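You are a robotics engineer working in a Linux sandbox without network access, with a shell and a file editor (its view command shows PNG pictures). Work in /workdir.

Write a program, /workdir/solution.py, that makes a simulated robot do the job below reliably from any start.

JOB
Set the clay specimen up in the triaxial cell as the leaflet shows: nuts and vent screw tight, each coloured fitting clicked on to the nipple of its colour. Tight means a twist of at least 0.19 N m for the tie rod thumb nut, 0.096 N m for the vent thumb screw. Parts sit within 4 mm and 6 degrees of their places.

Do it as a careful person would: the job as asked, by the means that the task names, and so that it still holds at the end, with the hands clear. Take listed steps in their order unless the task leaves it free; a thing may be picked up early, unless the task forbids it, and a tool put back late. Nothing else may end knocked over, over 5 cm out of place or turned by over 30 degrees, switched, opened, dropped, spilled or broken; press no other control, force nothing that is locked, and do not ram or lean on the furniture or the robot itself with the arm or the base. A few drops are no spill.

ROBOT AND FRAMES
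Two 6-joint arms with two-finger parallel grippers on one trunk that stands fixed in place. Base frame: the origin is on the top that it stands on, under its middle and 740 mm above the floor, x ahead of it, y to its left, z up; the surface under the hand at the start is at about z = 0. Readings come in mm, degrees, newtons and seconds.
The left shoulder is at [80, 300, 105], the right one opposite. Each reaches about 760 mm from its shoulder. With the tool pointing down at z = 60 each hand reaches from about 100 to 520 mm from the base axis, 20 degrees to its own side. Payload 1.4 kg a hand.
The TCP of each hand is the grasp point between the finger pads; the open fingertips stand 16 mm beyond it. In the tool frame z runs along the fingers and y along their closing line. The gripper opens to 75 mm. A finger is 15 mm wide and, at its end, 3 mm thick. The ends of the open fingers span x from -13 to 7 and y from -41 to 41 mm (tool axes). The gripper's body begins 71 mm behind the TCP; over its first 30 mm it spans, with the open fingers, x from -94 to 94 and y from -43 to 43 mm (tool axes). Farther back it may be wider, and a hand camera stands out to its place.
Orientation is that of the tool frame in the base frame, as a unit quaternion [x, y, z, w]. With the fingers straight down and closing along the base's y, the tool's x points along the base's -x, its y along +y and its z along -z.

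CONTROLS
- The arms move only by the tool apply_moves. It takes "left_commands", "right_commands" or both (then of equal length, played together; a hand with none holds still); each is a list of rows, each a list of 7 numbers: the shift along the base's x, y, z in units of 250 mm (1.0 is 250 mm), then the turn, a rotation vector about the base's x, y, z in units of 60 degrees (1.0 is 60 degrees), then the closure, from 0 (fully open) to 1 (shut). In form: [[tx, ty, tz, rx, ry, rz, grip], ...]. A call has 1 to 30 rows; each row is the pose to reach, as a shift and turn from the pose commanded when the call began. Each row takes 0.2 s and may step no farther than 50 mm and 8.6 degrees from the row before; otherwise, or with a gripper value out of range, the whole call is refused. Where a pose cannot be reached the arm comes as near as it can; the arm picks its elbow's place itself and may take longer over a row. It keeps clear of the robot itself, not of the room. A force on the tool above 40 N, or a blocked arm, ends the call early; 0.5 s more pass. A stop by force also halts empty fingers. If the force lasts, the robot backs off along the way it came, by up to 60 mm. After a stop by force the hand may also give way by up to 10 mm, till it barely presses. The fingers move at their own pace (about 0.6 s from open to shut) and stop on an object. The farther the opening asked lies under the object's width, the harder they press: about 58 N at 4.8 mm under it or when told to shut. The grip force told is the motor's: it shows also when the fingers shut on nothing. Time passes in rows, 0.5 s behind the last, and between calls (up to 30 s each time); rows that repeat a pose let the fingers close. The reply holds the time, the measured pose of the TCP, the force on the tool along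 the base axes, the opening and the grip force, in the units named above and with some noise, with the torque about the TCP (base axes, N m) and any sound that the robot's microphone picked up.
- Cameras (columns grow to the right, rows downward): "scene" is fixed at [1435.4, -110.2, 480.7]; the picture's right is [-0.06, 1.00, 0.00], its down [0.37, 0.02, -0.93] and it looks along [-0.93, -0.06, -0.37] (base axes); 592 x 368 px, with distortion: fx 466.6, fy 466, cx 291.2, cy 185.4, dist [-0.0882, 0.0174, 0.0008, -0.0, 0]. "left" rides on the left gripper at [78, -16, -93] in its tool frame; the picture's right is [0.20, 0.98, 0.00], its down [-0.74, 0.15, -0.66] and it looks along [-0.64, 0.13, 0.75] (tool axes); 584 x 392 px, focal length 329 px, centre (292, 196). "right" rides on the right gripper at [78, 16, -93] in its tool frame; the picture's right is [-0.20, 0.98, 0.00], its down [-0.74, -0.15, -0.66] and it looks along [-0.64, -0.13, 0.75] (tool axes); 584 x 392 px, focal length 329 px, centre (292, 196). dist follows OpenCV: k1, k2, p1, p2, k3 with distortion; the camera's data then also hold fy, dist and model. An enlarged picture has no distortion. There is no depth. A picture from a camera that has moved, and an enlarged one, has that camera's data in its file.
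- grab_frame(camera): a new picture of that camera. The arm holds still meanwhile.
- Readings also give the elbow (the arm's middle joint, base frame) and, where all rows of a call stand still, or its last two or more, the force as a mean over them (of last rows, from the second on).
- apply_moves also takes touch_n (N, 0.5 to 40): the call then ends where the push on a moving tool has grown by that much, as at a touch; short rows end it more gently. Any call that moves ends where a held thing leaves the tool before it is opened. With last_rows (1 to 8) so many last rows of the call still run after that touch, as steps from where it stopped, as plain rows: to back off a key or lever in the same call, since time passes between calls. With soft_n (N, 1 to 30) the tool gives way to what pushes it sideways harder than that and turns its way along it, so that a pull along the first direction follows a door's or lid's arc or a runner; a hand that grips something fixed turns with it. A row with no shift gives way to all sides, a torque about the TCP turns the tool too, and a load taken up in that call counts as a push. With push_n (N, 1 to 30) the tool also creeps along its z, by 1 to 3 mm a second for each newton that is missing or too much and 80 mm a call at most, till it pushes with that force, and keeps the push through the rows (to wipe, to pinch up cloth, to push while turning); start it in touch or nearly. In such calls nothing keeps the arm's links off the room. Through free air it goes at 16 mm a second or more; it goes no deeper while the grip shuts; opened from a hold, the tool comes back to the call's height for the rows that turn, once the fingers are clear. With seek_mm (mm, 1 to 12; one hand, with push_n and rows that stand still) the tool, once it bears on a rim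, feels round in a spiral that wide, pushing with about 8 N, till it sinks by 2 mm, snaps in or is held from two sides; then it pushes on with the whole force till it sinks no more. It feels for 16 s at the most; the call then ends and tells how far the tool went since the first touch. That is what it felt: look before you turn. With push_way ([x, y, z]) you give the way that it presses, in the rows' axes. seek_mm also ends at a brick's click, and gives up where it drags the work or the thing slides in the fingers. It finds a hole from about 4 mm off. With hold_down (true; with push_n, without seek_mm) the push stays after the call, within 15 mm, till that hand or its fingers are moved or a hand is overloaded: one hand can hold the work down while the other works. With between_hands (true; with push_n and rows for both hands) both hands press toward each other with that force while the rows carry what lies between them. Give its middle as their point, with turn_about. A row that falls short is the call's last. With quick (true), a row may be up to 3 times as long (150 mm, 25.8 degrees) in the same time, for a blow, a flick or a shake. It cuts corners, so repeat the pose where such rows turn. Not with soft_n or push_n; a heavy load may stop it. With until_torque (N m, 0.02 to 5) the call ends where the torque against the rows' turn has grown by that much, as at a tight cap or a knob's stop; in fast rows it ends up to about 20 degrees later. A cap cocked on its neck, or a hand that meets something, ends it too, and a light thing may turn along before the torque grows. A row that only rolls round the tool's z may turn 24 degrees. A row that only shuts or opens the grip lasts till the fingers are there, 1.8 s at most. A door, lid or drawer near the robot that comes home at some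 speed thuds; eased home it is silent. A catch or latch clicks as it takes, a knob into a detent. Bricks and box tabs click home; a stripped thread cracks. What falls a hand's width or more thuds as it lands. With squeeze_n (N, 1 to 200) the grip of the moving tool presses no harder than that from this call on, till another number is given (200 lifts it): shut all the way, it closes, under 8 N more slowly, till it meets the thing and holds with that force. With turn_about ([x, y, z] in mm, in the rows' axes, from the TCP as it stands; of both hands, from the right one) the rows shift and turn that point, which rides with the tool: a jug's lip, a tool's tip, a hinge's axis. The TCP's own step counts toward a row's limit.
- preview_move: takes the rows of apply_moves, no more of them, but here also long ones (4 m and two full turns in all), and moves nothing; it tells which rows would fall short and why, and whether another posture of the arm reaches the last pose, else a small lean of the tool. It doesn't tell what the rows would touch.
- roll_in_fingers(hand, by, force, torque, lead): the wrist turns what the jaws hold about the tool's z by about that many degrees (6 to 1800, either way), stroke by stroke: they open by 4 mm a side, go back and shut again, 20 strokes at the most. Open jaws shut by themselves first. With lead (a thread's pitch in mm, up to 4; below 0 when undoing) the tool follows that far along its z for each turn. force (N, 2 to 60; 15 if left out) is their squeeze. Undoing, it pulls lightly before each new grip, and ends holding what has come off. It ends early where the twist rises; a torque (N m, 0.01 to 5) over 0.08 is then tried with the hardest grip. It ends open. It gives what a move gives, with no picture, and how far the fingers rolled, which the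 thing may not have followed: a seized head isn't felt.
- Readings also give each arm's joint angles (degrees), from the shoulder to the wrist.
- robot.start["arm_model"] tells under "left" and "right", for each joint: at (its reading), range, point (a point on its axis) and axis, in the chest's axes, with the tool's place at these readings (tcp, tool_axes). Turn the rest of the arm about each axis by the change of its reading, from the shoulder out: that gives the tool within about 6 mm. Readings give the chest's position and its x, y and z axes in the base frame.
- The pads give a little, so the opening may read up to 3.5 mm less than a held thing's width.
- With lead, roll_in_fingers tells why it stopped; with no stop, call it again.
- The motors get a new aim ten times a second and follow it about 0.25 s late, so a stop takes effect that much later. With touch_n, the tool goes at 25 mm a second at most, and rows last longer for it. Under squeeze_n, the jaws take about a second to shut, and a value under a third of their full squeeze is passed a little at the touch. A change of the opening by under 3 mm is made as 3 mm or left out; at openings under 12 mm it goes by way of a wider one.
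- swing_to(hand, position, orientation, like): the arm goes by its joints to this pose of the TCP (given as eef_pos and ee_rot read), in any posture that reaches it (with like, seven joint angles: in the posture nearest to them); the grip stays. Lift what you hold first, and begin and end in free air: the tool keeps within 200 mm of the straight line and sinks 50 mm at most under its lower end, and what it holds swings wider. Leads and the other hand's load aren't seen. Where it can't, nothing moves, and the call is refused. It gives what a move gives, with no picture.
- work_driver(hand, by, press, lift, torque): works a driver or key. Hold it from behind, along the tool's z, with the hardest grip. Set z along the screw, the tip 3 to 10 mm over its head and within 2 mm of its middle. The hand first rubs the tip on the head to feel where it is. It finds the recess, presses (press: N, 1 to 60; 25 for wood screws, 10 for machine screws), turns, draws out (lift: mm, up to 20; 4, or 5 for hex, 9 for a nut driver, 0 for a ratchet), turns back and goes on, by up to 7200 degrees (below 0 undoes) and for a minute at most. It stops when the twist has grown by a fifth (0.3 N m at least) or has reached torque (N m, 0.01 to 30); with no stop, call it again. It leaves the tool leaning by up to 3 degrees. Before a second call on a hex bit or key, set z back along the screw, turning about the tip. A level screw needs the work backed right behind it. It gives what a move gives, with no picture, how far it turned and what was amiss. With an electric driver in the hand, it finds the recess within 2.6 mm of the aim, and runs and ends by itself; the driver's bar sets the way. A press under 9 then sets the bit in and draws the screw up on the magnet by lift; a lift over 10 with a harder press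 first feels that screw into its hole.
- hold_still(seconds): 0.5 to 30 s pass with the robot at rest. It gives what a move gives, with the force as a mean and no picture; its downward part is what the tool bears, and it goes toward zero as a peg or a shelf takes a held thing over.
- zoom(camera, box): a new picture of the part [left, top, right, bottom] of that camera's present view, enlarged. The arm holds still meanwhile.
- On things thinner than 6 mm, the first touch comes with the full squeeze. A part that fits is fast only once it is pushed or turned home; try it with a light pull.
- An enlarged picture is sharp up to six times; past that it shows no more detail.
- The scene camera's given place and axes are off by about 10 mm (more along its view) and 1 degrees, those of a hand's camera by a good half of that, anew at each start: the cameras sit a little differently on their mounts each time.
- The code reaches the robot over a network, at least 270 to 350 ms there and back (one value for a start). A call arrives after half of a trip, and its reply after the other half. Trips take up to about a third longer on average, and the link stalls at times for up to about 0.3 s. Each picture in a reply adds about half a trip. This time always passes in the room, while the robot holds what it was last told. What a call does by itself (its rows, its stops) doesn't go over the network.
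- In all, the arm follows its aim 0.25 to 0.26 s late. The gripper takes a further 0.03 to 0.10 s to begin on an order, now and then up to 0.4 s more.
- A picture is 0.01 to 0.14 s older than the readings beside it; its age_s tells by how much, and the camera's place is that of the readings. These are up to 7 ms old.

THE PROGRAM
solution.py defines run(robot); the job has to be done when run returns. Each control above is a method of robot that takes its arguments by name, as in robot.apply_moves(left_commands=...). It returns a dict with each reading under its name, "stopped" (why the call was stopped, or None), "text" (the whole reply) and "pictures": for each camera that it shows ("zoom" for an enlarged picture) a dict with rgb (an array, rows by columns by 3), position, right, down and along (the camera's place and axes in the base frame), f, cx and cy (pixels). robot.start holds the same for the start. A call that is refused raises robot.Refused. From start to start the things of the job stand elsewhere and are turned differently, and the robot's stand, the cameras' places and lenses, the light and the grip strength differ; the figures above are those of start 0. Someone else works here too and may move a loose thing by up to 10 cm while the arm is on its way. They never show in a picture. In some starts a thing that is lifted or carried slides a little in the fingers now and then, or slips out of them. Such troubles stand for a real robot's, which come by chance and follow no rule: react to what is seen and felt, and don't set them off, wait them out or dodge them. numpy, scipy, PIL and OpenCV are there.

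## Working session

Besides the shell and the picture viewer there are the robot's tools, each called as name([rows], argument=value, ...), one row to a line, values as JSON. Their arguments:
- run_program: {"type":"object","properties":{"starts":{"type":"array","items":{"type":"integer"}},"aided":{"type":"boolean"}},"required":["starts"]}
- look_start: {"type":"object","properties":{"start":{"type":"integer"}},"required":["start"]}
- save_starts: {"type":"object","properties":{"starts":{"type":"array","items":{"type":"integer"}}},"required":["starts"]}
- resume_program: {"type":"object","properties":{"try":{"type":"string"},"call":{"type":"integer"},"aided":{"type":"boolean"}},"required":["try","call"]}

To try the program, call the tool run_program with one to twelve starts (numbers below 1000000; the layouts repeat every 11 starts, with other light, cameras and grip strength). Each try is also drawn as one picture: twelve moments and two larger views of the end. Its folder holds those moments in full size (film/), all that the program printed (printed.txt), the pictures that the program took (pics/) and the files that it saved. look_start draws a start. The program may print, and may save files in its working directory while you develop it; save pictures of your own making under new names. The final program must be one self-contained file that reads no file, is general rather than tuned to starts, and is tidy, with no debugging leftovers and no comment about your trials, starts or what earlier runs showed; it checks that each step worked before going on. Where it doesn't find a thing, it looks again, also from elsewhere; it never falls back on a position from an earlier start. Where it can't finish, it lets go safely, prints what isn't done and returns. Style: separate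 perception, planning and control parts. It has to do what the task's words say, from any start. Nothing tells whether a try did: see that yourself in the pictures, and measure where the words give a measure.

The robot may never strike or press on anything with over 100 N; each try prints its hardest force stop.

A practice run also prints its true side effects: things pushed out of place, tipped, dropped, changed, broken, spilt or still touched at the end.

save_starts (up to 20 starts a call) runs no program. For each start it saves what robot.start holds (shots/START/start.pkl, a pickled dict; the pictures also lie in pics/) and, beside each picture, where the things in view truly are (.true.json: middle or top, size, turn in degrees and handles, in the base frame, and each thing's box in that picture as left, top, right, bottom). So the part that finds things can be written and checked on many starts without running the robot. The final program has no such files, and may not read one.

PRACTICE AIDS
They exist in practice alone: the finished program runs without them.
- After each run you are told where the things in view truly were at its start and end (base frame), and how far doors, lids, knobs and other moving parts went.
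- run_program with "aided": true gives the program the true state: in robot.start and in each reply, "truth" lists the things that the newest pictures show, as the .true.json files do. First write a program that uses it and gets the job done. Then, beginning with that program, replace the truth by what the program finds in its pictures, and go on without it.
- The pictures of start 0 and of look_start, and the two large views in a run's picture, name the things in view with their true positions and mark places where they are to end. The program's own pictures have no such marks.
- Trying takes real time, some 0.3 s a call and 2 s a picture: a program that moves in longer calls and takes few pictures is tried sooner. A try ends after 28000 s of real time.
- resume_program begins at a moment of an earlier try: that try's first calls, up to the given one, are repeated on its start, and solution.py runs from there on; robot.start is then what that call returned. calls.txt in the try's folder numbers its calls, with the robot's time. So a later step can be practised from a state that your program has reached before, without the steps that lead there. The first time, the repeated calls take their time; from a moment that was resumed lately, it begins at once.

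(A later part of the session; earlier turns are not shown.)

View /workdir/v/a.png

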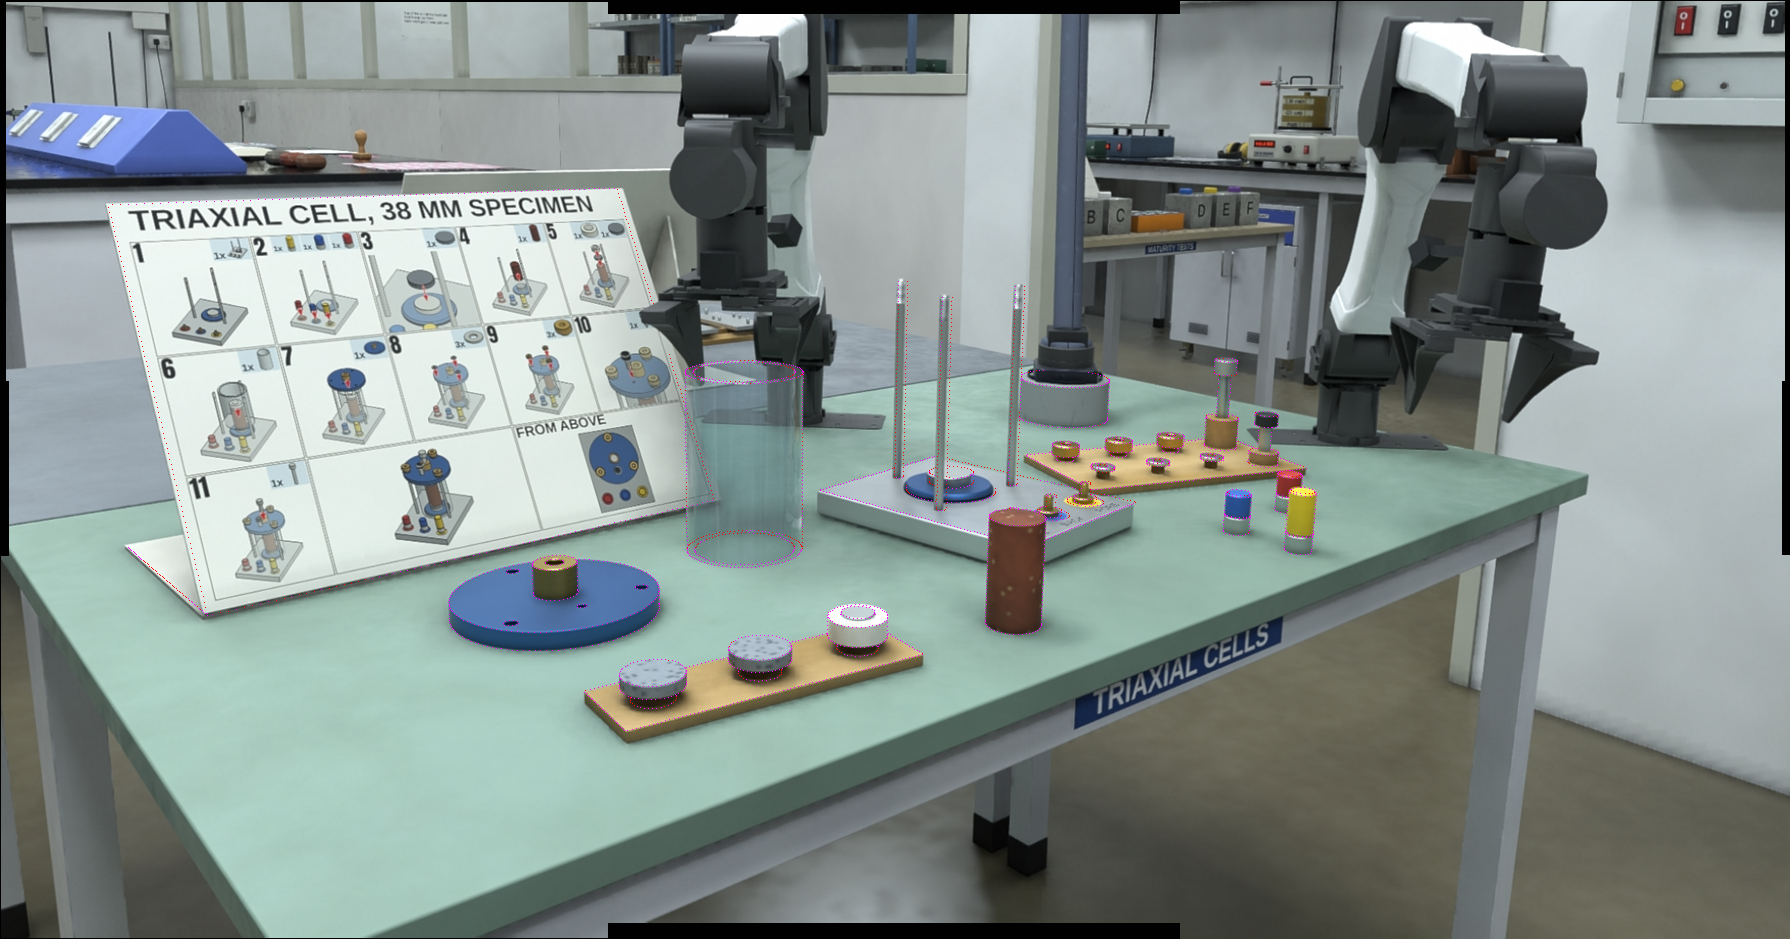

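```bash
cd /workdir; cat src/b_parts.py
```

```text
# =====================================================================================
# The parts. Each has its origin at the middle of its foot and z along its axis.
# =====================================================================================
PLATE_TOP, SPIGOT_TOP, PEDESTAL_TOP, ROD_TOP = 22.0, 29.0, 38.0, 198.0
RODS = [58.0 * heading(a * DEG)[:2] for a in (90, 210, 330)]
NIPPLES = {'yellow': (52.0, -102.0), 'blue': (0.0, -102.0), 'red': (-52.0, -102.0)}
NIPPLE_FOOT, NIPPLE_TOP = 26.5, 39.5
VENT_HOLE = (0.0, -33.0)
HEAD_THICK, BOSS_TOP = 13.0, 35.0
CHAMBER_HEIGHT = 142.0
HEAD_TOP = PLATE_TOP + CHAMBER_HEIGHT + HEAD_THICK
NUT_SEAT = HEAD_TOP + 3
RAM_FOOT, BOSS_MOUTH = PEDESTAL_TOP + 108, HEAD_TOP - HEAD_THICK + BOSS_TOP
FITTING_HEIGHT = {'yellow': 50.0, 'blue': 34.0, 'red': 34.0}
FLAT_TOP = {'base': PLATE_TOP, 'tray': 8.0, 'rest': 8.0, 'head': HEAD_THICK}

# What the base and the two boards carry, and where.
CARRIED = {
    'base': [('rods', (0, 0, 0))],
    'rest': [('disc', (-70, 0, 16)), ('disc', (0, 0, 16)), ('pad', (70, 0, 16))],
    'tray': [*(('nut', (x, 0, 8)) for x in (-60, 0, 60)), *(('washer', (x, -70, 17.3)) for x in (-60, 0, 60)),
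             ('ram', (120, 0, 8)), ('vent screw', (120, -70, 12.5))],
}

# Logarithms of red over green, blue over green and brightness, each less that of the table.
COLOURS = {
    'table': (0, 0, 0), 'glass': (-0.03, 0.06, -0.25), 'grey': (0.12, 0.09, 0.05), 'white': (0.14, 0.05, 0.35),
    'steel': (0.12, 0.03, -0.1), 'dark': (0.11, 0.08, -0.85), 'wood': (0.3, -0.26, 0.03), 'brass': (0.28, -0.46, -0.48),
    'clay': (0.6, -0.18, -0.88), 'red': (1.05, -0.02, -0.7), 'blue': (-0.3, 0.52, -0.5),
    'yellow': (0.24, -1.08, -0.35), 'paper': (0.14, 0.04, 0.14),
}


def base_shape():
    """The cell's base, with its origin under the pedestal and the nipples towards -y."""
    shape = Shape().box((-79.7, -135.0, 0), (79.7, 79.7, PLATE_TOP))
    shape.drum(38.2, PLATE_TOP, SPIGOT_TOP - 2, rims=(True, False))
    shape.drum(18.8, SPIGOT_TOP, PEDESTAL_TOP - 0.3)
    for colour, at in NIPPLES.items():
        shape.rim(15.1, PLATE_TOP, at).drum(8.9, PLATE_TOP, NIPPLE_FOOT - 0.2, at)
        shape.drum(3.8, NIPPLE_FOOT, NIPPLE_TOP - 1.2, at, rims=(False, True))
        shape.paint(colour, ring(12.5, PLATE_TOP + 0.5, at, 6))
    shape.paint('grey', grid((-70, 70), (-70, 0, 70), PLATE_TOP + 0.5))
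    return shape.paint('grey', grid((-26, 26), (-125, -70), PLATE_TOP + 0.5)).paint('blue', ring(32, SPIGOT_TOP))


def rods_shape():
    shape = Shape()
    for at in RODS:
        shape.drum(3.85, PLATE_TOP, ROD_TOP - 0.3, at, rims=(True, False))
    return shape


def head_shape():
    shape = Shape(turns=True).drum(69.8, 0.2, HEAD_THICK - 0.2).drum(14.9, HEAD_THICK, BOSS_TOP - 0.3)
    shape.rim(6.1, BOSS_TOP).rim(3.1, HEAD_THICK, VENT_HOLE)
    for at in RODS:
        shape.rim(4.45, HEAD_THICK, at)
    shape.paint('blue', ring(62, HEAD_THICK, count=12)).paint('blue', ring(44, HEAD_THICK))
    return shape.paint('brass', column(24, 28))


def fitting_shape(colour):
    top = FITTING_HEIGHT[colour] - 1.4
    shape = Shape().drum(10.5, 0.2, 14.4).drum(10.5, 15.4, top)
    shape.drum(8.9, top, top + 1.4, rims=(False, True), outline=False)
    return shape.paint(colour, column(20, top - 2)).paint(colour, ring(8, top - 2, count=6) + ring(8, 19, count=6))


def chamber_shape():
    shape = Shape(opaque=False).drum(45.0, 0, CHAMBER_HEIGHT, bore=39.0).rim(39.0, 0).rim(39.0, CHAMBER_HEIGHT)
    return shape.paint('glass', ring(40, 0)).paint('glass', ring(40, 35)).paint('glass', ring(40, 75))


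def tray_shape():
    """The board that carries the washers, nuts, ram and vent screw, with its origin amid the nuts."""
    shape = Shape().box((-88.0, -100.0, 0), (150.0, 30.0, 8.0))
    shape.drum(16.0, 8, 38, (120, 0)).drum(14.0, 8, 19.7, (120, -70))
    return shape.paint('wood', grid((-82, -30, 30, 90, 144), (-94, -35, 24), 8))


def leaflet_shape():
    """The leaning board and the room over its foot, with its face towards -y."""
    corners = [(x, y, z) for x in (-210, 210) for y, z in ((-92, 0), (55, 265), (68, 265), (96, 0))]
    shape = Shape().block(corners)
    shape.lines = [(np.array(corners[a], float), np.array(corners[b], float))
                   for a, b in ((0, 1), (4, 5), (0, 4), (1, 5), (0, 3))]
    shape.paint('paper', [(x, -92 + 0.555 * z, z) for x in (-200, -70, 70, 200) for z in (8, 130, 255)])
    shape.paint('paper', grid(np.linspace(-200, 200, 6), -88, 8)).paint('paper', grid(-202, (-20, 30, 80), 0))
    return shape.paint('table', grid(np.linspace(-200, 200, 6), -112, 0)).paint('table', grid(-228, (-85, -30, 30, 85), 0))


def rest_shape():
    shape = Shape().box((-100, -30, 0), (100, 30, 8))
    for x in (-70, 0, 70):
        shape.drum(13.0, 8, 16, (x, 0), rims=(True, False))
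    return shape.paint('wood', grid((-95, -35, 35, 95), (-24, 24), 8))


SHAPES = {
    'base': base_shape(),
    'rods': rods_shape(),
    'head': head_shape(),
    'chamber': chamber_shape(),
    'disc': Shape().drum(18.9, 0.1, 7.9).paint('grey', ring(14, 8)),
    'specimen': Shape().drum(18.9, 0.2, 75.8).paint('clay', ring(16, 3) + ring(16, 38) + ring(16, 76)),
    'pad': Shape().drum(18.9, 0.2, 13.5).drum(10.7, 13.5, 15.8, rims=(False, True)).paint('white', ring(16, 13.5)),
    'washer': Shape().drum(10.8, 0.1, 2.9).rim(4.7, 3.0).paint('steel', ring(8, 3)),
    'nut': (Shape().drum(13.15, 6.1, 15.5).drum(8.0, 0.1, 6.1, rims=(True, False)).rim(4.4, 16.0)
            .paint('brass', ring(10, 15.5))),
    'ram': Shape().drum(6.0, 0, 76.0, rims=(False, False)).drum(11.0, 76.0, 89.8).paint('steel', column(45, 89)),
    'vent screw': (Shape().drum(6.0, 8.0, 34.0, rims=(False, False)).drum(10.85, 34.0, 44.8)
                   .paint('dark', ring(8, 44.8))),
    'rest': rest_shape(),
    'leaflet': leaflet_shape(),
    'trunk': Shape().drum(50, 0, 45).drum(24, 45, 900, rims=(False, False), outline=False),
    'arm foot': Shape().drum(95, 0, 5).drum(48, 0, 150).paint('dark', ring(48, 50)),
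    'tray': tray_shape(),
    **{colour: fitting_shape(colour) for colour in NIPPLES},
}

# The angles in degrees between its axis and the vertical at which a part that has fallen may come to rest.
LEANS = {'specimen': (90,), 'pad': (90, 180), 'nut': (90, 180), 'ram': (86.2,), 'vent screw': (79.4, 180),
         **{colour: (90, 180) for colour in NIPPLES}}
ENDS_ALIKE = ('specimen',)


def resting(shape, lean):
    """A part's pose at such an angle, in an upright frame under its middle."""
    if not lean:
        return Pose()
    rot = rot_y(lean * DEG)
    lowest = min(z * rot[2, 2] - radius * rot[0, 2] for _, _, radius, *ends, _ in shape.drums for z in ends)
    return Pose(rot, (-rot[0, 2] * shape.middle[2], 0, -lowest))


class Hold(NamedTuple):
    """How a kind of part is gripped."""
    low: float        # height of the pads' lower corners over the part's foot
    width: float      # what lies between the pads
    opening: float
    squeeze: float    # newtons
    weight: float     # kilograms
    tilts: tuple      # of the tool from straight down, in degrees, the best first
    lift: float = 23.0
    off: float = 0.0  # from the part's axis to the grip, along the closing line
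    at: tuple = (0.0, 0.0, 0.0)  # where that axis is
    depth: float = 0.0           # by which the part is in or on its holder at first
    waist: float = 0.0           # where along its axis it is gripped when it has tipped over


FULL_SQUEEZE = 200.0
HOLDS = {
    **{colour: Hold(height - 24, 20.8, 40, FULL_SQUEEZE, 0.03, (20, 24, 28, 32, 36, 40, 44, 48), waist=height - 10)
       for colour, height in FITTING_HEIGHT.items()},
    'chamber': Hold(129, 9, 28, FULL_SQUEEZE, 0.27, (55, 59, 51), off=42),
    'specimen': Hold(50, 38, 56, 30, 0.16, (55, 51, 47, 59, 43), waist=42),
    'disc': Hold(2.2, 38, 54, 15, 0.02, (43, 45, 47, 49, 51, 41, 38)),
    'pad': Hold(6, 38, 54, 15, 0.03, (43, 46, 48, 50, 52, 40, 37), waist=12),
    'rest': Hold(9.5, 26, 44, 25, 0.0, (44, 47, 49, 51, 52, 40), 0, at=(70.0, 0.0, 0.0)),
    'head': Hold(16, 30, 50, FULL_SQUEEZE, 0.5, (48, 50, 45, 52, 42, 54)),
    'washer': Hold(-3, 21.6, 36, 20, 0.0, (38, 34, 42), 27, depth=6),
    'nut': Hold(6.5, 26.3, 42, FULL_SQUEEZE, 0.02, (42, 45, 38, 34, 48, 30), waist=13.5),
    'vent screw': Hold(35.5, 20.5, 40, 20, 0.02, (45, 41, 49, 37, 33), 28, depth=7.2, waist=42),
    'ram': Hold(78.5, 22, 40, 25, 0.1, (45, 49, 41, 53, 37), 50, depth=30, waist=85),
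}


class Thread(NamedTuple):
    """How a nut or screw goes on. Heights are those of its foot over its seat."""
    mouth: float    # where it meets its counterpart
    start: float    # where the thread takes
    pitch: float
    tight: float    # newton metres that the job asks for
    squeeze: float  # newtons with which the fingers give that twist without slipping


THREADS = {'nut': Thread(ROD_TOP - NUT_SEAT, 7.0, 1.25, 0.19, FULL_SQUEEZE), 'vent screw': Thread(8.0, 5.8, 1.0, 0.096, 40)}
TWIST_TO_SPARE = 0.08
```

```bash
cd /workdir; sed -n '118,180p' logs/076_start398/log.txt | cut -c1-230
```

```text
  look#20 c248 True [0.85] 1s hand[-0.  -3.6  1.1][ 0.2  0.3 -0.1] rest[-0.7  0.2 -0.4]-0
  settle 1.8 3,-1.8,0.9 1.5,-0.3,1.5 1.3,-0.4,0.8 2.1,0.3,1.1 1.7,0.5,0.3
  shut 22.9 miss[1.3 0.8 0.2] F22.6
  close_on rest az12 t49 True
  settle 1.4 
  released rest at [ 662.6 -201.1    0. ] off[0.1 0.9 0. ] t436
  look#21 c261 True [0.74] 1s hand[-1.9  2.1 -1.2][-0.2 -0.1  0.1] rest[-2.1  0.7 -0. ]-0
  at r[ 638.4 -199.6   64. ] miss[-1.8  2.9 -1.9] c263 w53.9 
  look#22 c266 True [0.77] 1s hand[-1.8 -0.1  1. ][ 0.4 -0.1 -0.1] disc[0.1 0.1 0.3]-0
  settle 0.9 -0.4,0.5,-1.4 1.0,-0.5,0.0 1.0,-0.6,-0.8 -0.3,-0.5,-0.6
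  shut 36.5 miss[ 0.3 -0.5 -0.5] F15.1
  close_on disc az6 t41 True
  in_hand#23 c274  [] 0s grasp[ 0.3 -0.   0.4][ 0.3  0.3 -0. ]
  at r[315.6 -66.6  64.5] miss[-1.3 -1.2 -1.5] c276 w36.5 
  at r[ 349.3 -298.9  296.2] miss[-0.7  1.1  1.2] c278 w36.5 
  at l[324.3  92.3 220.9] miss[ 1.1 -2.3  4.1] c279 w74.6 
  place_hand#24 c281  [0.83] 1s hand[-2.6  2.8  0.9][-0.  0.  0.]
  in_hand#25 c282  [] 0s grasp[-0.  0. -0.][ 0.1 -0.  -0. ]
  call284 t494 right hand out of reach, approached as far as the arm can: row 6 (row 6: the arm would meet the other arm; short by 7.0 mm and 1.0 degrees)
  !!! the disc slipped out of the fingers pile_disc>pile>install>put_on_pile>stack>settle>steer>play>play>pause>feel_load 
  at l[355.9 298.9 294.8] miss[ 2.4 -2.3  1.2] c286 w74.6 
## pile_disc(38.0,) try1 t499 c286 real628
  at r[ 229.8 -139.6  122.6] miss[0.5 0.3 1.1] c289 w74.8 
  search#26 c303 0.33 [0.54] 7s disc[-14.8  51.7  22. ]-95
  search#27 c318 0.35 [0.52] 6s disc[-1.6 -1.2  1.3]0
  search#28 c333 0.36 [0.53] 8s disc[-1.4 -0.7  1. ]-0
  search#29 c348 0.38 [0.52] 6s disc[-0.4 -0.1  0.5]0
  at r[231.  -77.8 121.6] miss[-0.5 -0.6 -0.6] c350 w74.8 
  search#30 c364 0.47 [0.56] 7s disc[-3.  -3.6  1.8]-0
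  search#31 c379 0.56 [0.55] 5s disc[-1.2 -0.1  1.3]-0
  at r[293.6 -54.2  76.3] miss[-1.5 -0.7 -1.3] c381 w53.7 
  look#32 c384 True [0.75] 1s hand[ 0.8  1.  -0.2][ 0.  -0.1  0.1] disc[-1.3  0.5  0.1]0
  settle 0.3 -0.4,0.9,1.0 0.3,0.2,-0.0
  shut 36.7 miss[ 0.7 -1.1 -0.5] F15.6
  close_on disc az-48 t43 True
  in_hand#33 c390  [] 1s grasp[ 0.2 -0.1  0.2][-1.1 -0.9  0. ]
  at r[315.4 -65.9  68.2] miss[-1.5  0.6  2.1] c391 w36.7 
  at r[ 350.3 -296.1  296.6] miss[0.3 3.9 1.6] c393 w36.7 
  at l[322.2  95.7 218.5] miss[-0.3  1.2  1.7] c394 w74.6 
  place_hand#34 c396  [0.66] 1s hand[-1.1  3.8  3.2][-0.   0.4 -0.1]
  in_hand#35 c397  [] 1s grasp[-0.2 -0.   0.1][-0.3  0.   0. ]
  settle 48.0 9,-39.1,36.3 20.1,-35.0,26.7 19.8,-35.0,26.4 19.8,-35.0,26.3
  look#36 c407 False [0.43] 3s hand[ 2.4 -5.6  2.9][-1.1 -1.1  0.7] grasp[-1.2  0.1 -0.5][2.  1.1 0.2]
  !!! the cell is not seen where it should be pile_disc>pile>install>put_on_pile>stack>insist 
  at l[352.7 295.6 290.4] miss[-0.8 -3.7 -0.8] c408 w74.6 
  call409 t667 stopped in row 8 (right hand): the held thing left the tool
  PUT BACK
## pile_disc(38.0,) try2 t668 c410 real1084
  at r[ 213.4 -100.4  100.3] miss[-0.4  0.8  3.2] c413 w75.0 
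  search#37 c427 0.49 [0.53] 7s disc[ -31.5 -117.2    0. ]-9
  at r[ 283.6 -175.8   52. ] miss[0.2 2.9 1.8] c429 w53.9 
  look#38 c432 True [0.71] 1s hand[14.9 -2.4 -5.1][-1.1  0.3 -3.5] disc[ 3.3 -0.3  0.8]-0
  settle 0.6 -1.1,0.4,-0.3 -0.8,-0.8,-0.6 0.3,-0.5,-0.1
  shut 37.0 miss[ 1.1  0.3 -0.3] F16.2
  close_on disc az30 t38 True
  in_hand#39 c439  [] 1s grasp[0.4 0.4 0.6][-0.7  1.2 -0. ]
  at r[311.9 -80.   94.8] miss[ -5.8 -16.2  28.9] c440 w37.2 
  in_hand#40 c441  [] 1s grasp[ 0.3 -0.1 -0.4][-1. -1. -0.]
  settle 30.9 2,-15.9,26.0 -6.1,-16.3,25.6 -6.1,-16.3,25.6 -6.1,-16.3,25.6
  look#41 c449 False [0.3] 3s hand[0. 0. 0.][0. 0. 0.] grasp[ 0.8 -0.4 -0.2][-0.1 -0.  -0. ]
  !!! the cell is not seen where it should be pile_disc>pile>install>put_on_pile>stack>insist 
## pile_disc(38.0,) try3 t729 c449 real1177
  at r[311.5 -80.   94.4] miss[ -5.2 -16.6  27.9] c450 w37.2 
```

```bash
cd /workdir; cat src/h_arm.py; cat src/g_plan.py | sed -n '1,200p'
```

```text
# =====================================================================================
# Control: one arm
# =====================================================================================
class Stopped(Trouble):
    """The robot ended a move early."""


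class Arm:
    """Moves one arm to true poses and keeps the frames of its links and hand up to date.

    The joints are springs, so a force is made by aiming past the wanted posture.
    """
    PLAY = np.array([0.13, 0.05, 0.05, 0.05, 0.05, 0.05])
    STIFFNESS = np.array([80.0, 80, 80, 10, 10, 10]) * DEG
    FRICTION = np.array([0.15, 0.4, 0.15, 0.25, 0.25, 0.15])
    RELUCTANCE = np.array([1.0, 2.0, 1.3, 0.35, 0.35, 0.2])

    def __init__(self, robot, side):
        self.robot, self.side = robot, side
        self.model = ArmModel(side)
        self.hand = Frame(Pose())
        self.camera, self.grasp = Frame(camera_mount(side), self.hand), Frame(Pose(), self.hand)
        self.fingers = [Body('finger', FINGERS[sign], Pose(), self.hand) for sign in FINGERS]
        self.palm = Body('palm', PALMS[side], Pose(), self.hand)
        self.links = [Body('link', shape, Pose()) for shape in LINKS]
        self.load, self.width, self.weight = None, 0.0, 0.0
        self.origin, self.first_grasp = None, None
        self.push, self.bias, self.slack = np.zeros(6), np.zeros(6), np.zeros(6)
        self.closure, self.joints, self.heard = 0.0, None, ''
        self.note(robot.start)
        self.aim, self.wanted, self.in_step = self.joints, self.posture, False

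    def note(self, reply):
        """Takes in the readings of a reply."""
        def value(name):
            return np.array(reply[f'{self.side}_{name}'], float)

        self.read = Pose(Rotation.from_quat(value('ee_rot')).as_matrix(), value('eef_pos'))
        joints = np.delete(value('joint angles'), 2)
        rough = tool_pose(self.side, joints)
        slopes = tool_slopes(self.side, joints) / ArmModel.UNITS[:, None]
        miss = np.r_[self.read.pos - rough.pos, turn_of(self.read.rot @ rough.rot.T) / DEG]
        joints += np.linalg.solve(slopes.T @ slopes + np.eye(6), slopes.T @ miss)
        if self.joints is not None:
            self.slack = np.clip(self.slack + (joints - self.joints) / self.PLAY, -1, 1)
        self.joints, self.text = joints, reply.get('text', '')
        self.heard += ''.join(line for line in self.text.splitlines() if line.startswith('heard'))
        self.torque, self.opening = value('ft_torque'), float(value('gripper_width'))
        for finger, sign in zip(self.fingers, FINGERS):
            finger.local = Pose(None, (0, sign * self.opening / 2, 0))
        self.locate()

    def locate(self):
        self.factors = self.model.factors(self.joints, self.slack, self.weight, self.push)
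        self.posture = self.model.true_joints(self.joints, self.factors)
        self.hand.local, points, _ = self.model.chain(self.posture)
        for link, start, end in zip(self.links, points[1:], points[2:]):
            link.local = Pose(rot_of(turn_between(UP, end - start)), start)

    def forget(self):
        """Drops the last picture's correction of the hand's frame."""
        self.model.trim = Pose()
        self.locate()

    def believe(self):
        """Keeps the correction that a fit made to the hand's frame, for the moves nearby."""
        self.model.trim = Pose()
        self.model.trim = self.model.chain(self.posture)[0].inverse() @ self.pose

    @property
    def pose(self):
        return self.hand.local

    @property
    def held(self):
        """The load's pose in the tool's frame."""
        return self.grasp.local @ self.load.local

    @property
    def point(self):
        """The load's foot, or else the pads' lower corner, in the tool's frame."""
        return self.held(HOLDS[self.load.name].at) if self.load else CORNER

    def call(self, control, **arguments):
        try:
            reply = control(**arguments)
        except self.robot.Refused as refusal:
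            raise Trouble(f'the robot refused a move ({refusal})') from refusal
        self.note(reply)
        return reply

    def play(self, aims, closures=None, **options):
        """Plays joint aims as rows."""
        closures = [self.closure] * len(aims) if closures is None else closures
        for first in range(0, len(aims), 30):
            start, rows = tool_pose(self.side, self.aim), []
            for joints, self.closure in zip(aims[first:first + 30], closures[first:]):
                pose = tool_pose(self.side, joints)
                rows.append([*((pose.pos - start.pos) / 250), *(turn_of(pose.rot @ start.rot.T) / (60 * DEG)),
                             self.closure])
            reply = self.call(self.robot.apply_moves, **{self.side + '_commands': rows}, **options)
            self.aim = joints
            stopped = reply.get('stopped') or 'out of reach' in self.text and 'a pose was out of reach'
            if stopped:
                self.aim, self.wanted, self.in_step = self.joints, self.posture, False
                self.push, self.bias = np.zeros(6), np.zeros(6)
                self.pause(1.0)
                raise Stopped(stopped)
            self.feel_load()

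    def pause(self, seconds):
        self.call(self.robot.hold_still, seconds=seconds)
        self.feel_load()

    def feel_load(self):
        """A load that has slipped out has to be looked for, beginning on the table under the hand."""
        if self.load and self.opening < self.width - min(3, self.width / 2):
            body = self.part_with(None)
            body.place(upright(body.middle * (1, 1, 0), body.pose.yaw))
            body.lost = True
            raise Trouble(f'the {body.name} slipped out of the fingers')

    def paced(self, aims, pace):
        """Rows about `pace` millimetres apart that lead from the present aim through the given ones."""
        way = [self.aim]
        for joints in aims:
            way += list(np.linspace(way[-1], joints, 2 + int(np.abs(joints - way[-1]).max() / 1.5))[1:])
        poses = [tool_pose(self.side, joints) for joints in way]
        marks = np.cumsum([0] + [max(distance, 5.5 * angle) + 1e-9 for distance, angle in map(apart, poses, poses[1:])])
        places = np.linspace(0, marks[-1], 2 + int(marks[-1] / pace))[1:]
        return list(np.transpose([np.interp(places, marks, column) for column in np.transpose(way)]))

    def resync(self):
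        """After a stop the robot's aim is unknown; a swing in free air sets it anew."""
        if not self.in_step:
            pose = tool_pose(self.side, self.joints)
            self.aim, self.in_step = self.joints, True
            self.call(self.robot.swing_to, hand=self.side, position=pose.pos.tolist(),
                      orientation=Rotation.from_matrix(pose.rot).as_quat().tolist(),
                      like=np.insert(self.joints, 2, 0).tolist())

    def aim_for(self, posture):
        """The aim at which the arm stands in a true posture, bearing its load and its push."""
        middle = self.held(self.load.shape.middle) if self.load else CORNER
        burden = levers(self.side, posture, middle)[:, 2] * 9.81 * self.weight
        return self.model.reading(posture, self.weight, self.push) + (burden + self.push) / self.STIFFNESS + self.bias

    def posture_for(self, pose):
        """The true posture for a pose. Where that is too far off, the tool leans outward a little."""
        posture = self.model.solve(self.model.leaned(pose, self.point, -4, 12))
        if self.model.room(posture) <= -4:
            raise Trouble(f'the {self.side} arm does not reach that far')
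        return posture

    def postures(self, poses):
        return [self.posture_for(pose) for pose in poses]

    def follow(self, postures, pace, hold=0):
        """Goes through true postures, ending a little past the last to make up for friction."""
        self.bias, self.push, self.wanted = np.zeros(6), np.zeros(6), postures[-1]
        aims = [self.aim_for(posture) for posture in postures]
        self.bias = self.FRICTION * np.clip(aims[-1] - (aims[-2] if len(aims) > 1 else self.aim), -1, 1)
        rows = self.paced(aims[:-1] + [aims[-1] + self.bias], pace)
        self.play(rows + rows[-1:] * hold)

    def line(self, pose, pace=12.0, hold=0):
        """Moves the tool in a straight line."""
        distance, angle = apart(self.pose, pose)
        shares = np.linspace(0, 1, 2 + int(max(distance, 5 * angle) / 10))[1:]
        self.follow(self.postures([between(self.pose, pose, share) for share in shares]), pace, hold)

    def steer(self, pose, height=0.4, lever=(8, 8, 3), point=None):
        """One step to a pose, leaning against the error that friction left in the last step.

        An error in height counts `height` times, and a turn by its `lever` in millimetres.
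        """
        point = self.point if point is None else point
        wanted, weights = self.model.chain(self.wanted)[0], np.r_[1, 1, height, lever]
        miss = weights * np.r_[wanted(point) - self.pose(point), turn_of(wanted.rot @ self.pose.rot.T)]
        slopes = weights[:, None] * tool_slopes(self.side, self.posture, point)
        step = np.linalg.solve(slopes.T @ slopes + np.diag(self.RELUCTANCE ** 2), slopes.T @ miss)
        self.bias, self.wanted = np.clip(self.bias + 0.6 * step, -2, 2), self.posture_for(pose)
        self.play(self.paced([self.aim_for(self.wanted)], 10))

    def miss(self, pose):
        return pose(self.point) - self.pose(self.point)

    def settle(self, pose, within=0.8, tries=5, **weights):
        """Steers to a pose a few millimetres off and tells how far from it the arm stays."""
        for _ in range(tries):
            if norm(self.miss(pose) * (1, 1, 0.6)) < within:
                break
            self.steer(pose, **weights)
        return norm(self.miss(pose))

    def pressing(self, pose, force):
        """The aim at which the tool, if it is held up in this pose, presses down with this force."""
        self.wanted = self.posture_for(pose)
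        self.push = -force * levers(self.side, self.wanted, self.point)[:, 2]
        return self.aim_for(self.wanted)

    def press(self, pose, force, hold=1):
        self.bias = np.zeros(6)
        rows = self.paced([self.pressing(pose, force)], 12)
        self.play(rows + rows[-1:] * hold)

    def grip(self, opening, squeeze=FULL_SQUEEZE, hold=3):
        self.closure = closure_for(opening)
        self.play([self.aim] * hold, squeeze_n=squeeze)

    def take(self, body, point):
        """Notes that the fingers have shut on a body at this point."""
        self.origin = Bed(body.pose) if body.tipped else Seat(body.pose)
        self.origin.attach(body.parent)
        forward = unit(np.cross(self.pose.rot[:, 1], body.pose.axis))
        self.grasp.place(Pose(np.c_[forward, np.cross(body.pose.axis, forward), body.pose.axis], point))
        body.attach(self.grasp)
        seen = self.grasp.local
        squared = rot_of(turn_between(seen.rot[:, 1], (0, 1, 0))) @ seen.rot
        self.grasp.local = self.first_grasp = Pose(squared, seen.pos * (1, 0, 1))
        self.load, self.width, self.weight = body, self.opening, HOLDS[body.name].weight

    def part_with(self, parent):
        """Notes that the load now rests on a body, or on the table."""
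        body, self.load, self.weight = self.load, None, 0.0
        body.attach(parent)
        return body


def closure_for(opening):
    return float(np.clip(1 - opening / FULL_OPENING, 0, 1))


# =====================================================================================
# Planning: clearances and paths
# =====================================================================================
FINGERS = {sign: finger_shape(sign) for sign in (1, -1)}
PALMS = {side: palm_shape(side) for side in SIDE_SIGN}
LINKS = [Shape().drum(55, -55, length + 55) for length in (UPPER_ARM, norm(FOREARM), WRIST_DROP)]
SHOULDERS = {side: Body('shoulder', Shape().drum(72, 0, 185), Pose(None, arm_root(side) * (1, 1, 0))) for side in SIDE_SIGN}
FULL_OPENING = 75.0
LINK_RADIUS, OWN_RADIUS = 39.0, 62.0
LATTICE = np.array([24.0, 24.0, 15.0])
NEIGHBOURS = grid(*[(-1, 0, 1)] * 3)


class Space:
    """The room that one arm has among the bodies, with a given opening and load.

    `load` is a shape and its pose in the tool's frame. The hand may touch the bodies in
    `by_hand` and the load those in `by_load` (None there stands for the table).
    """

    def __init__(self, model, bodies, opening, load=None, by_hand=(), by_load=()):
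        self.model, self.by_hand, self.loaded = model, by_hand, bool(load)
        self.movers = [(FINGERS[sign], Pose(None, (0, sign * opening / 2, 0)), by_hand) for sign in FINGERS]
        self.movers.append((PALMS[model.side], Pose(), ()))
        if load:
            self.movers.append((*load, by_load))
        self.bodies = [(body, body.pose.inverse(), body.pose(body.shape.skin)) for body in bodies]
        self.tops = [skin[:, 2].max() for _, _, skin in self.bodies]
        self.middles = np.array([body.middle for body in bodies])
        self.extents = np.array([body.shape.extent for body in bodies])

    def hand_gap(self, tool, limit):
        """How near the hand and its load come to anything, if it is nearer than the limit."""
        for shape, local, allowed in self.movers:
            pose = tool @ local
            points, back = pose(shape.skin), pose.inverse()
            if None not in allowed:
                limit = min(limit, points[:, 2].min())
            apart = np.linalg.norm(self.middles - pose(shape.middle), axis=1) - self.extents - shape.extent
            for i in np.flatnonzero(apart < limit):
                body, inverse, skin = self.bodies[i]
                if body not in allowed:
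                    limit = min(body.shape.gap(inverse(points), limit), shape.gap(back(skin), limit))
        return limit

    def sight_gap(self, eye, point, limit):
        """How near a line of sight comes to anything that the hand may not touch."""
        line = np.linspace(eye, point + 22 * unit(eye - point), 14)
        near = np.linalg.norm(self.middles - line[7], axis=1) - self.extents < norm(eye - point) / 2 + limit
        for body, inverse, _ in (self.bodies[i] for i in np.flatnonzero(near)):
            if body not in self.by_hand:
                limit = body.shape.gap(inverse(line), limit)
        return limit

    def gap(self, joints, limit):
        tool, (root, shoulder, elbow, bend, wrist, _), axes = self.model.chain(joints)
        knee = elbow + np.cross(bend - elbow, axes[2]) / 10
        ends = ((shoulder, elbow, 6), (elbow - 10 * axes[2], elbow + 10 * axes[2], 2), (knee, bend, 9),
                (bend, wrist, 3), (wrist, wrist + 50 * unit(np.cross(axes[2], bend - wrist)), 2))
        links = np.vstack([np.linspace(*end) for end in ends])
        near = min(limit + LINK_RADIUS, links[:, 2].min())
        lowest = links[:, 2].min()
        for (body, inverse, _), top in zip(self.bodies, self.tops):
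            if top > lowest - near:
                near = body.shape.gap(inverse(links), near)
        near = min(near - LINK_RADIUS, (wrist - root) @ unit(shoulder - root) - OWN_RADIUS)
        if joints[2] > 110:
            own = np.vstack([np.linspace(root * (1, 1, 0), root, 4), np.linspace(shoulder, elbow, 9)])
            near = PALMS[self.model.side].gap(tool.inverse()(own), near + OWN_RADIUS) - OWN_RADIUS
        return self.hand_gap(tool, near)

    def ease(self, poses):
        """How freely the arm takes all these poses: about 1 at best, and under 0 if it cannot."""
        room, gap, postures = 18.0, 16.0, []
        for pose in poses:
            postures.append(self.model.solve(pose))
            room = min(room, self.model.room(postures[-1]) - 1)
            if room < 0:
                return -1.0
        for joints in postures:
            gap = self.gap(joints, gap)
            if gap < 2:
                return -1.0
        room, gap = room / 18, (gap - 2) / 14
        twisted = max(abs(joints[4] - 90) / 250 + abs(joints[5]) / 500 for joints in postures)
        return min(room, gap) * (0.8 + 0.1 * (room + gap) - twisted)

    def sweep(self, a, b):
        """About how far any part of the hand moves between two postures."""
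        return float(np.abs(b - a) @ (600, 600, 520, 330, 260, 150)) * DEG

    def passable(self, a, b, margin):
        """Whether the straight way between two postures keeps the margin that each posture needs."""
        length, done = max(self.sweep(a, b), 1e-6), 0.0
        while done < length:
            joints = a + (b - a) * done / length
            gap, needed = self.gap(joints, 90), margin(joints)
            if gap < needed:
                return False
            done += max(gap - needed / 2, 5)
        return True

    def route(self, start, goal, wanted):
        """Postures that lead from start to goal in straight steps, or None.

        The margin grows from what there is at the two ends to the wanted one.
        """
        ends = [(end, self.gap(end, wanted + 1) - 1) for end in (start, goal)]

        def margin(joints):
            return min(wanted, *(gap + 0.08 * self.sweep(joints, end) for end, gap in ends))

        direct = [start, goal] if self.passable(start, goal, margin) else None
        if self.loaded:
            return self.lattice_route(start, goal, margin) or direct or self.random_route(start, goal, margin, wanted)
        path = direct or self.lattice_route(start, goal, margin)
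        return self.straighten(path, margin) if path else self.random_route(start, goal, margin, wanted)

    def lattice_route(self, start, goal, margin):
        """The cheapest way from point to point of a lattice, on which the tool turns evenly, or None.

        A load is thus kept upright. It is also kept low, so that it has little way to fall.
        """
        root, (first, last) = arm_root(self.model.side), (self.model.chain(end)[0] for end in (start, goal))
        turns = [Pose(rot_z(-bearing(end.pos - root)) @ end.rot) for end in (first, last)]
        span, room = np.rint((last.pos - first.pos) / LATTICE), min(8, *map(self.model.room, (start, goal))) - 4

        def posture_at(node):
            gone, left = norm(LATTICE * node), norm(LATTICE * (span - node))
            share = gone ** 1.5 / (gone ** 1.5 + left ** 1.5)
            point = first.pos + LATTICE * node + share * (last.pos - first.pos - LATTICE * span)
            return self.model.solve(Pose(rot_z(bearing(point - root)) @ between(*turns, share).rot, point))

        def clear(joints):
            return self.model.room(joints) > room and self.gap(joints, margin(joints) + 1) > margin(joints)

        def toll(layers):
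            return 1 + self.loaded * np.minimum(layers - min(span[2], 0), 4) / 2

        def lengths(steps):
            return np.array([np.hypot(*(LATTICE * steps).T[:2]), np.abs(LATTICE[2] * steps[:, 2])])

        def to_come(nodes):
            level, upright_way = lengths(span - nodes)
            climb = upright_way * toll(np.linspace(nodes[:, 2], span[2], 9)).mean(axis=0)
            return 1.6 * level + 0.8 * (toll(span[2]) - 1) * np.minimum(level, 170) + 1.1 * climb

        queue, paths, barred = [(0.0, 0.0, (0, 0, 0), None)], {}, set()
        while queue and norm(LATTICE * span) > 2 * apart(*turns)[1] and len(paths) < 1500:
            _, cost, node, before = heappop(queue)
            if node in paths or node in barred:
                continue
            path = paths.get(before, []) + [posture_at(node)]
            if not clear(path[-1]):
                barred.add(node)
            elif not before or all(map(clear, np.linspace(*path[-2:], 2 + int(self.sweep(*path[-2:]) / 45))[1:-1])):
                if np.array_equal(node, span):
                    return path
                paths[node], nodes = path, NEIGHBOURS + node
                costs = cost + lengths(NEIGHBOURS).sum(axis=0) * toll(nodes[:, 2])
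                for hope, cost, step in zip(costs + to_come(nodes), costs, nodes):
                    if step[2] >= min(span[2], 0):
                        heappush(queue, (hope, cost, tuple(step), node))
        return None

    def random_route(self, start, goal, margin, wanted):
        """A way found by growing trees of postures from both ends, or None."""
        chance = np.random.default_rng(0)
        trees = [[[start]], [[goal]]]
        for turn in range(600):
            own, other = trees[turn % 2], trees[1 - turn % 2]
            wish = start + (goal - start) * chance.uniform(-0.2, 1.2)
            wish = wish + chance.normal((0, -14, -5, 0, 0, 0), (15, 15, 15, 20, 15, 25)) * (1 + turn / 200)
            wish = np.clip(wish, JOINT_LOW + (8, 8, 20, 8, 8, 8), JOINT_HIGH - 8)
            branch = min(own, key=lambda path: self.sweep(path[-1], wish))
            step = branch[-1] + (wish - branch[-1]) * min(1, chance.uniform(60, 400) / self.sweep(branch[-1], wish))
            too_high = self.model.chain(step)[0].pos[2] > 500
            if too_high or self.gap(step, 50) < wanted or not self.passable(branch[-1], step, margin):
                continue
            own.append(branch + [step])
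            facing = min(other, key=lambda path: self.sweep(path[-1], step))
            if self.passable(step, facing[-1], margin):
                path = own[-1] + facing[::-1]
                return self.straighten(path[::-1] if turn % 2 else path, margin)
        return None

    def straighten(self, path, margin):
        if len(path) <= 2:
            return path
        last = next((i for i in range(len(path) - 1, 1, -1) if self.passable(path[0], path[i], margin)), 1)
        return [path[0]] + self.straighten(path[last:], margin)
```

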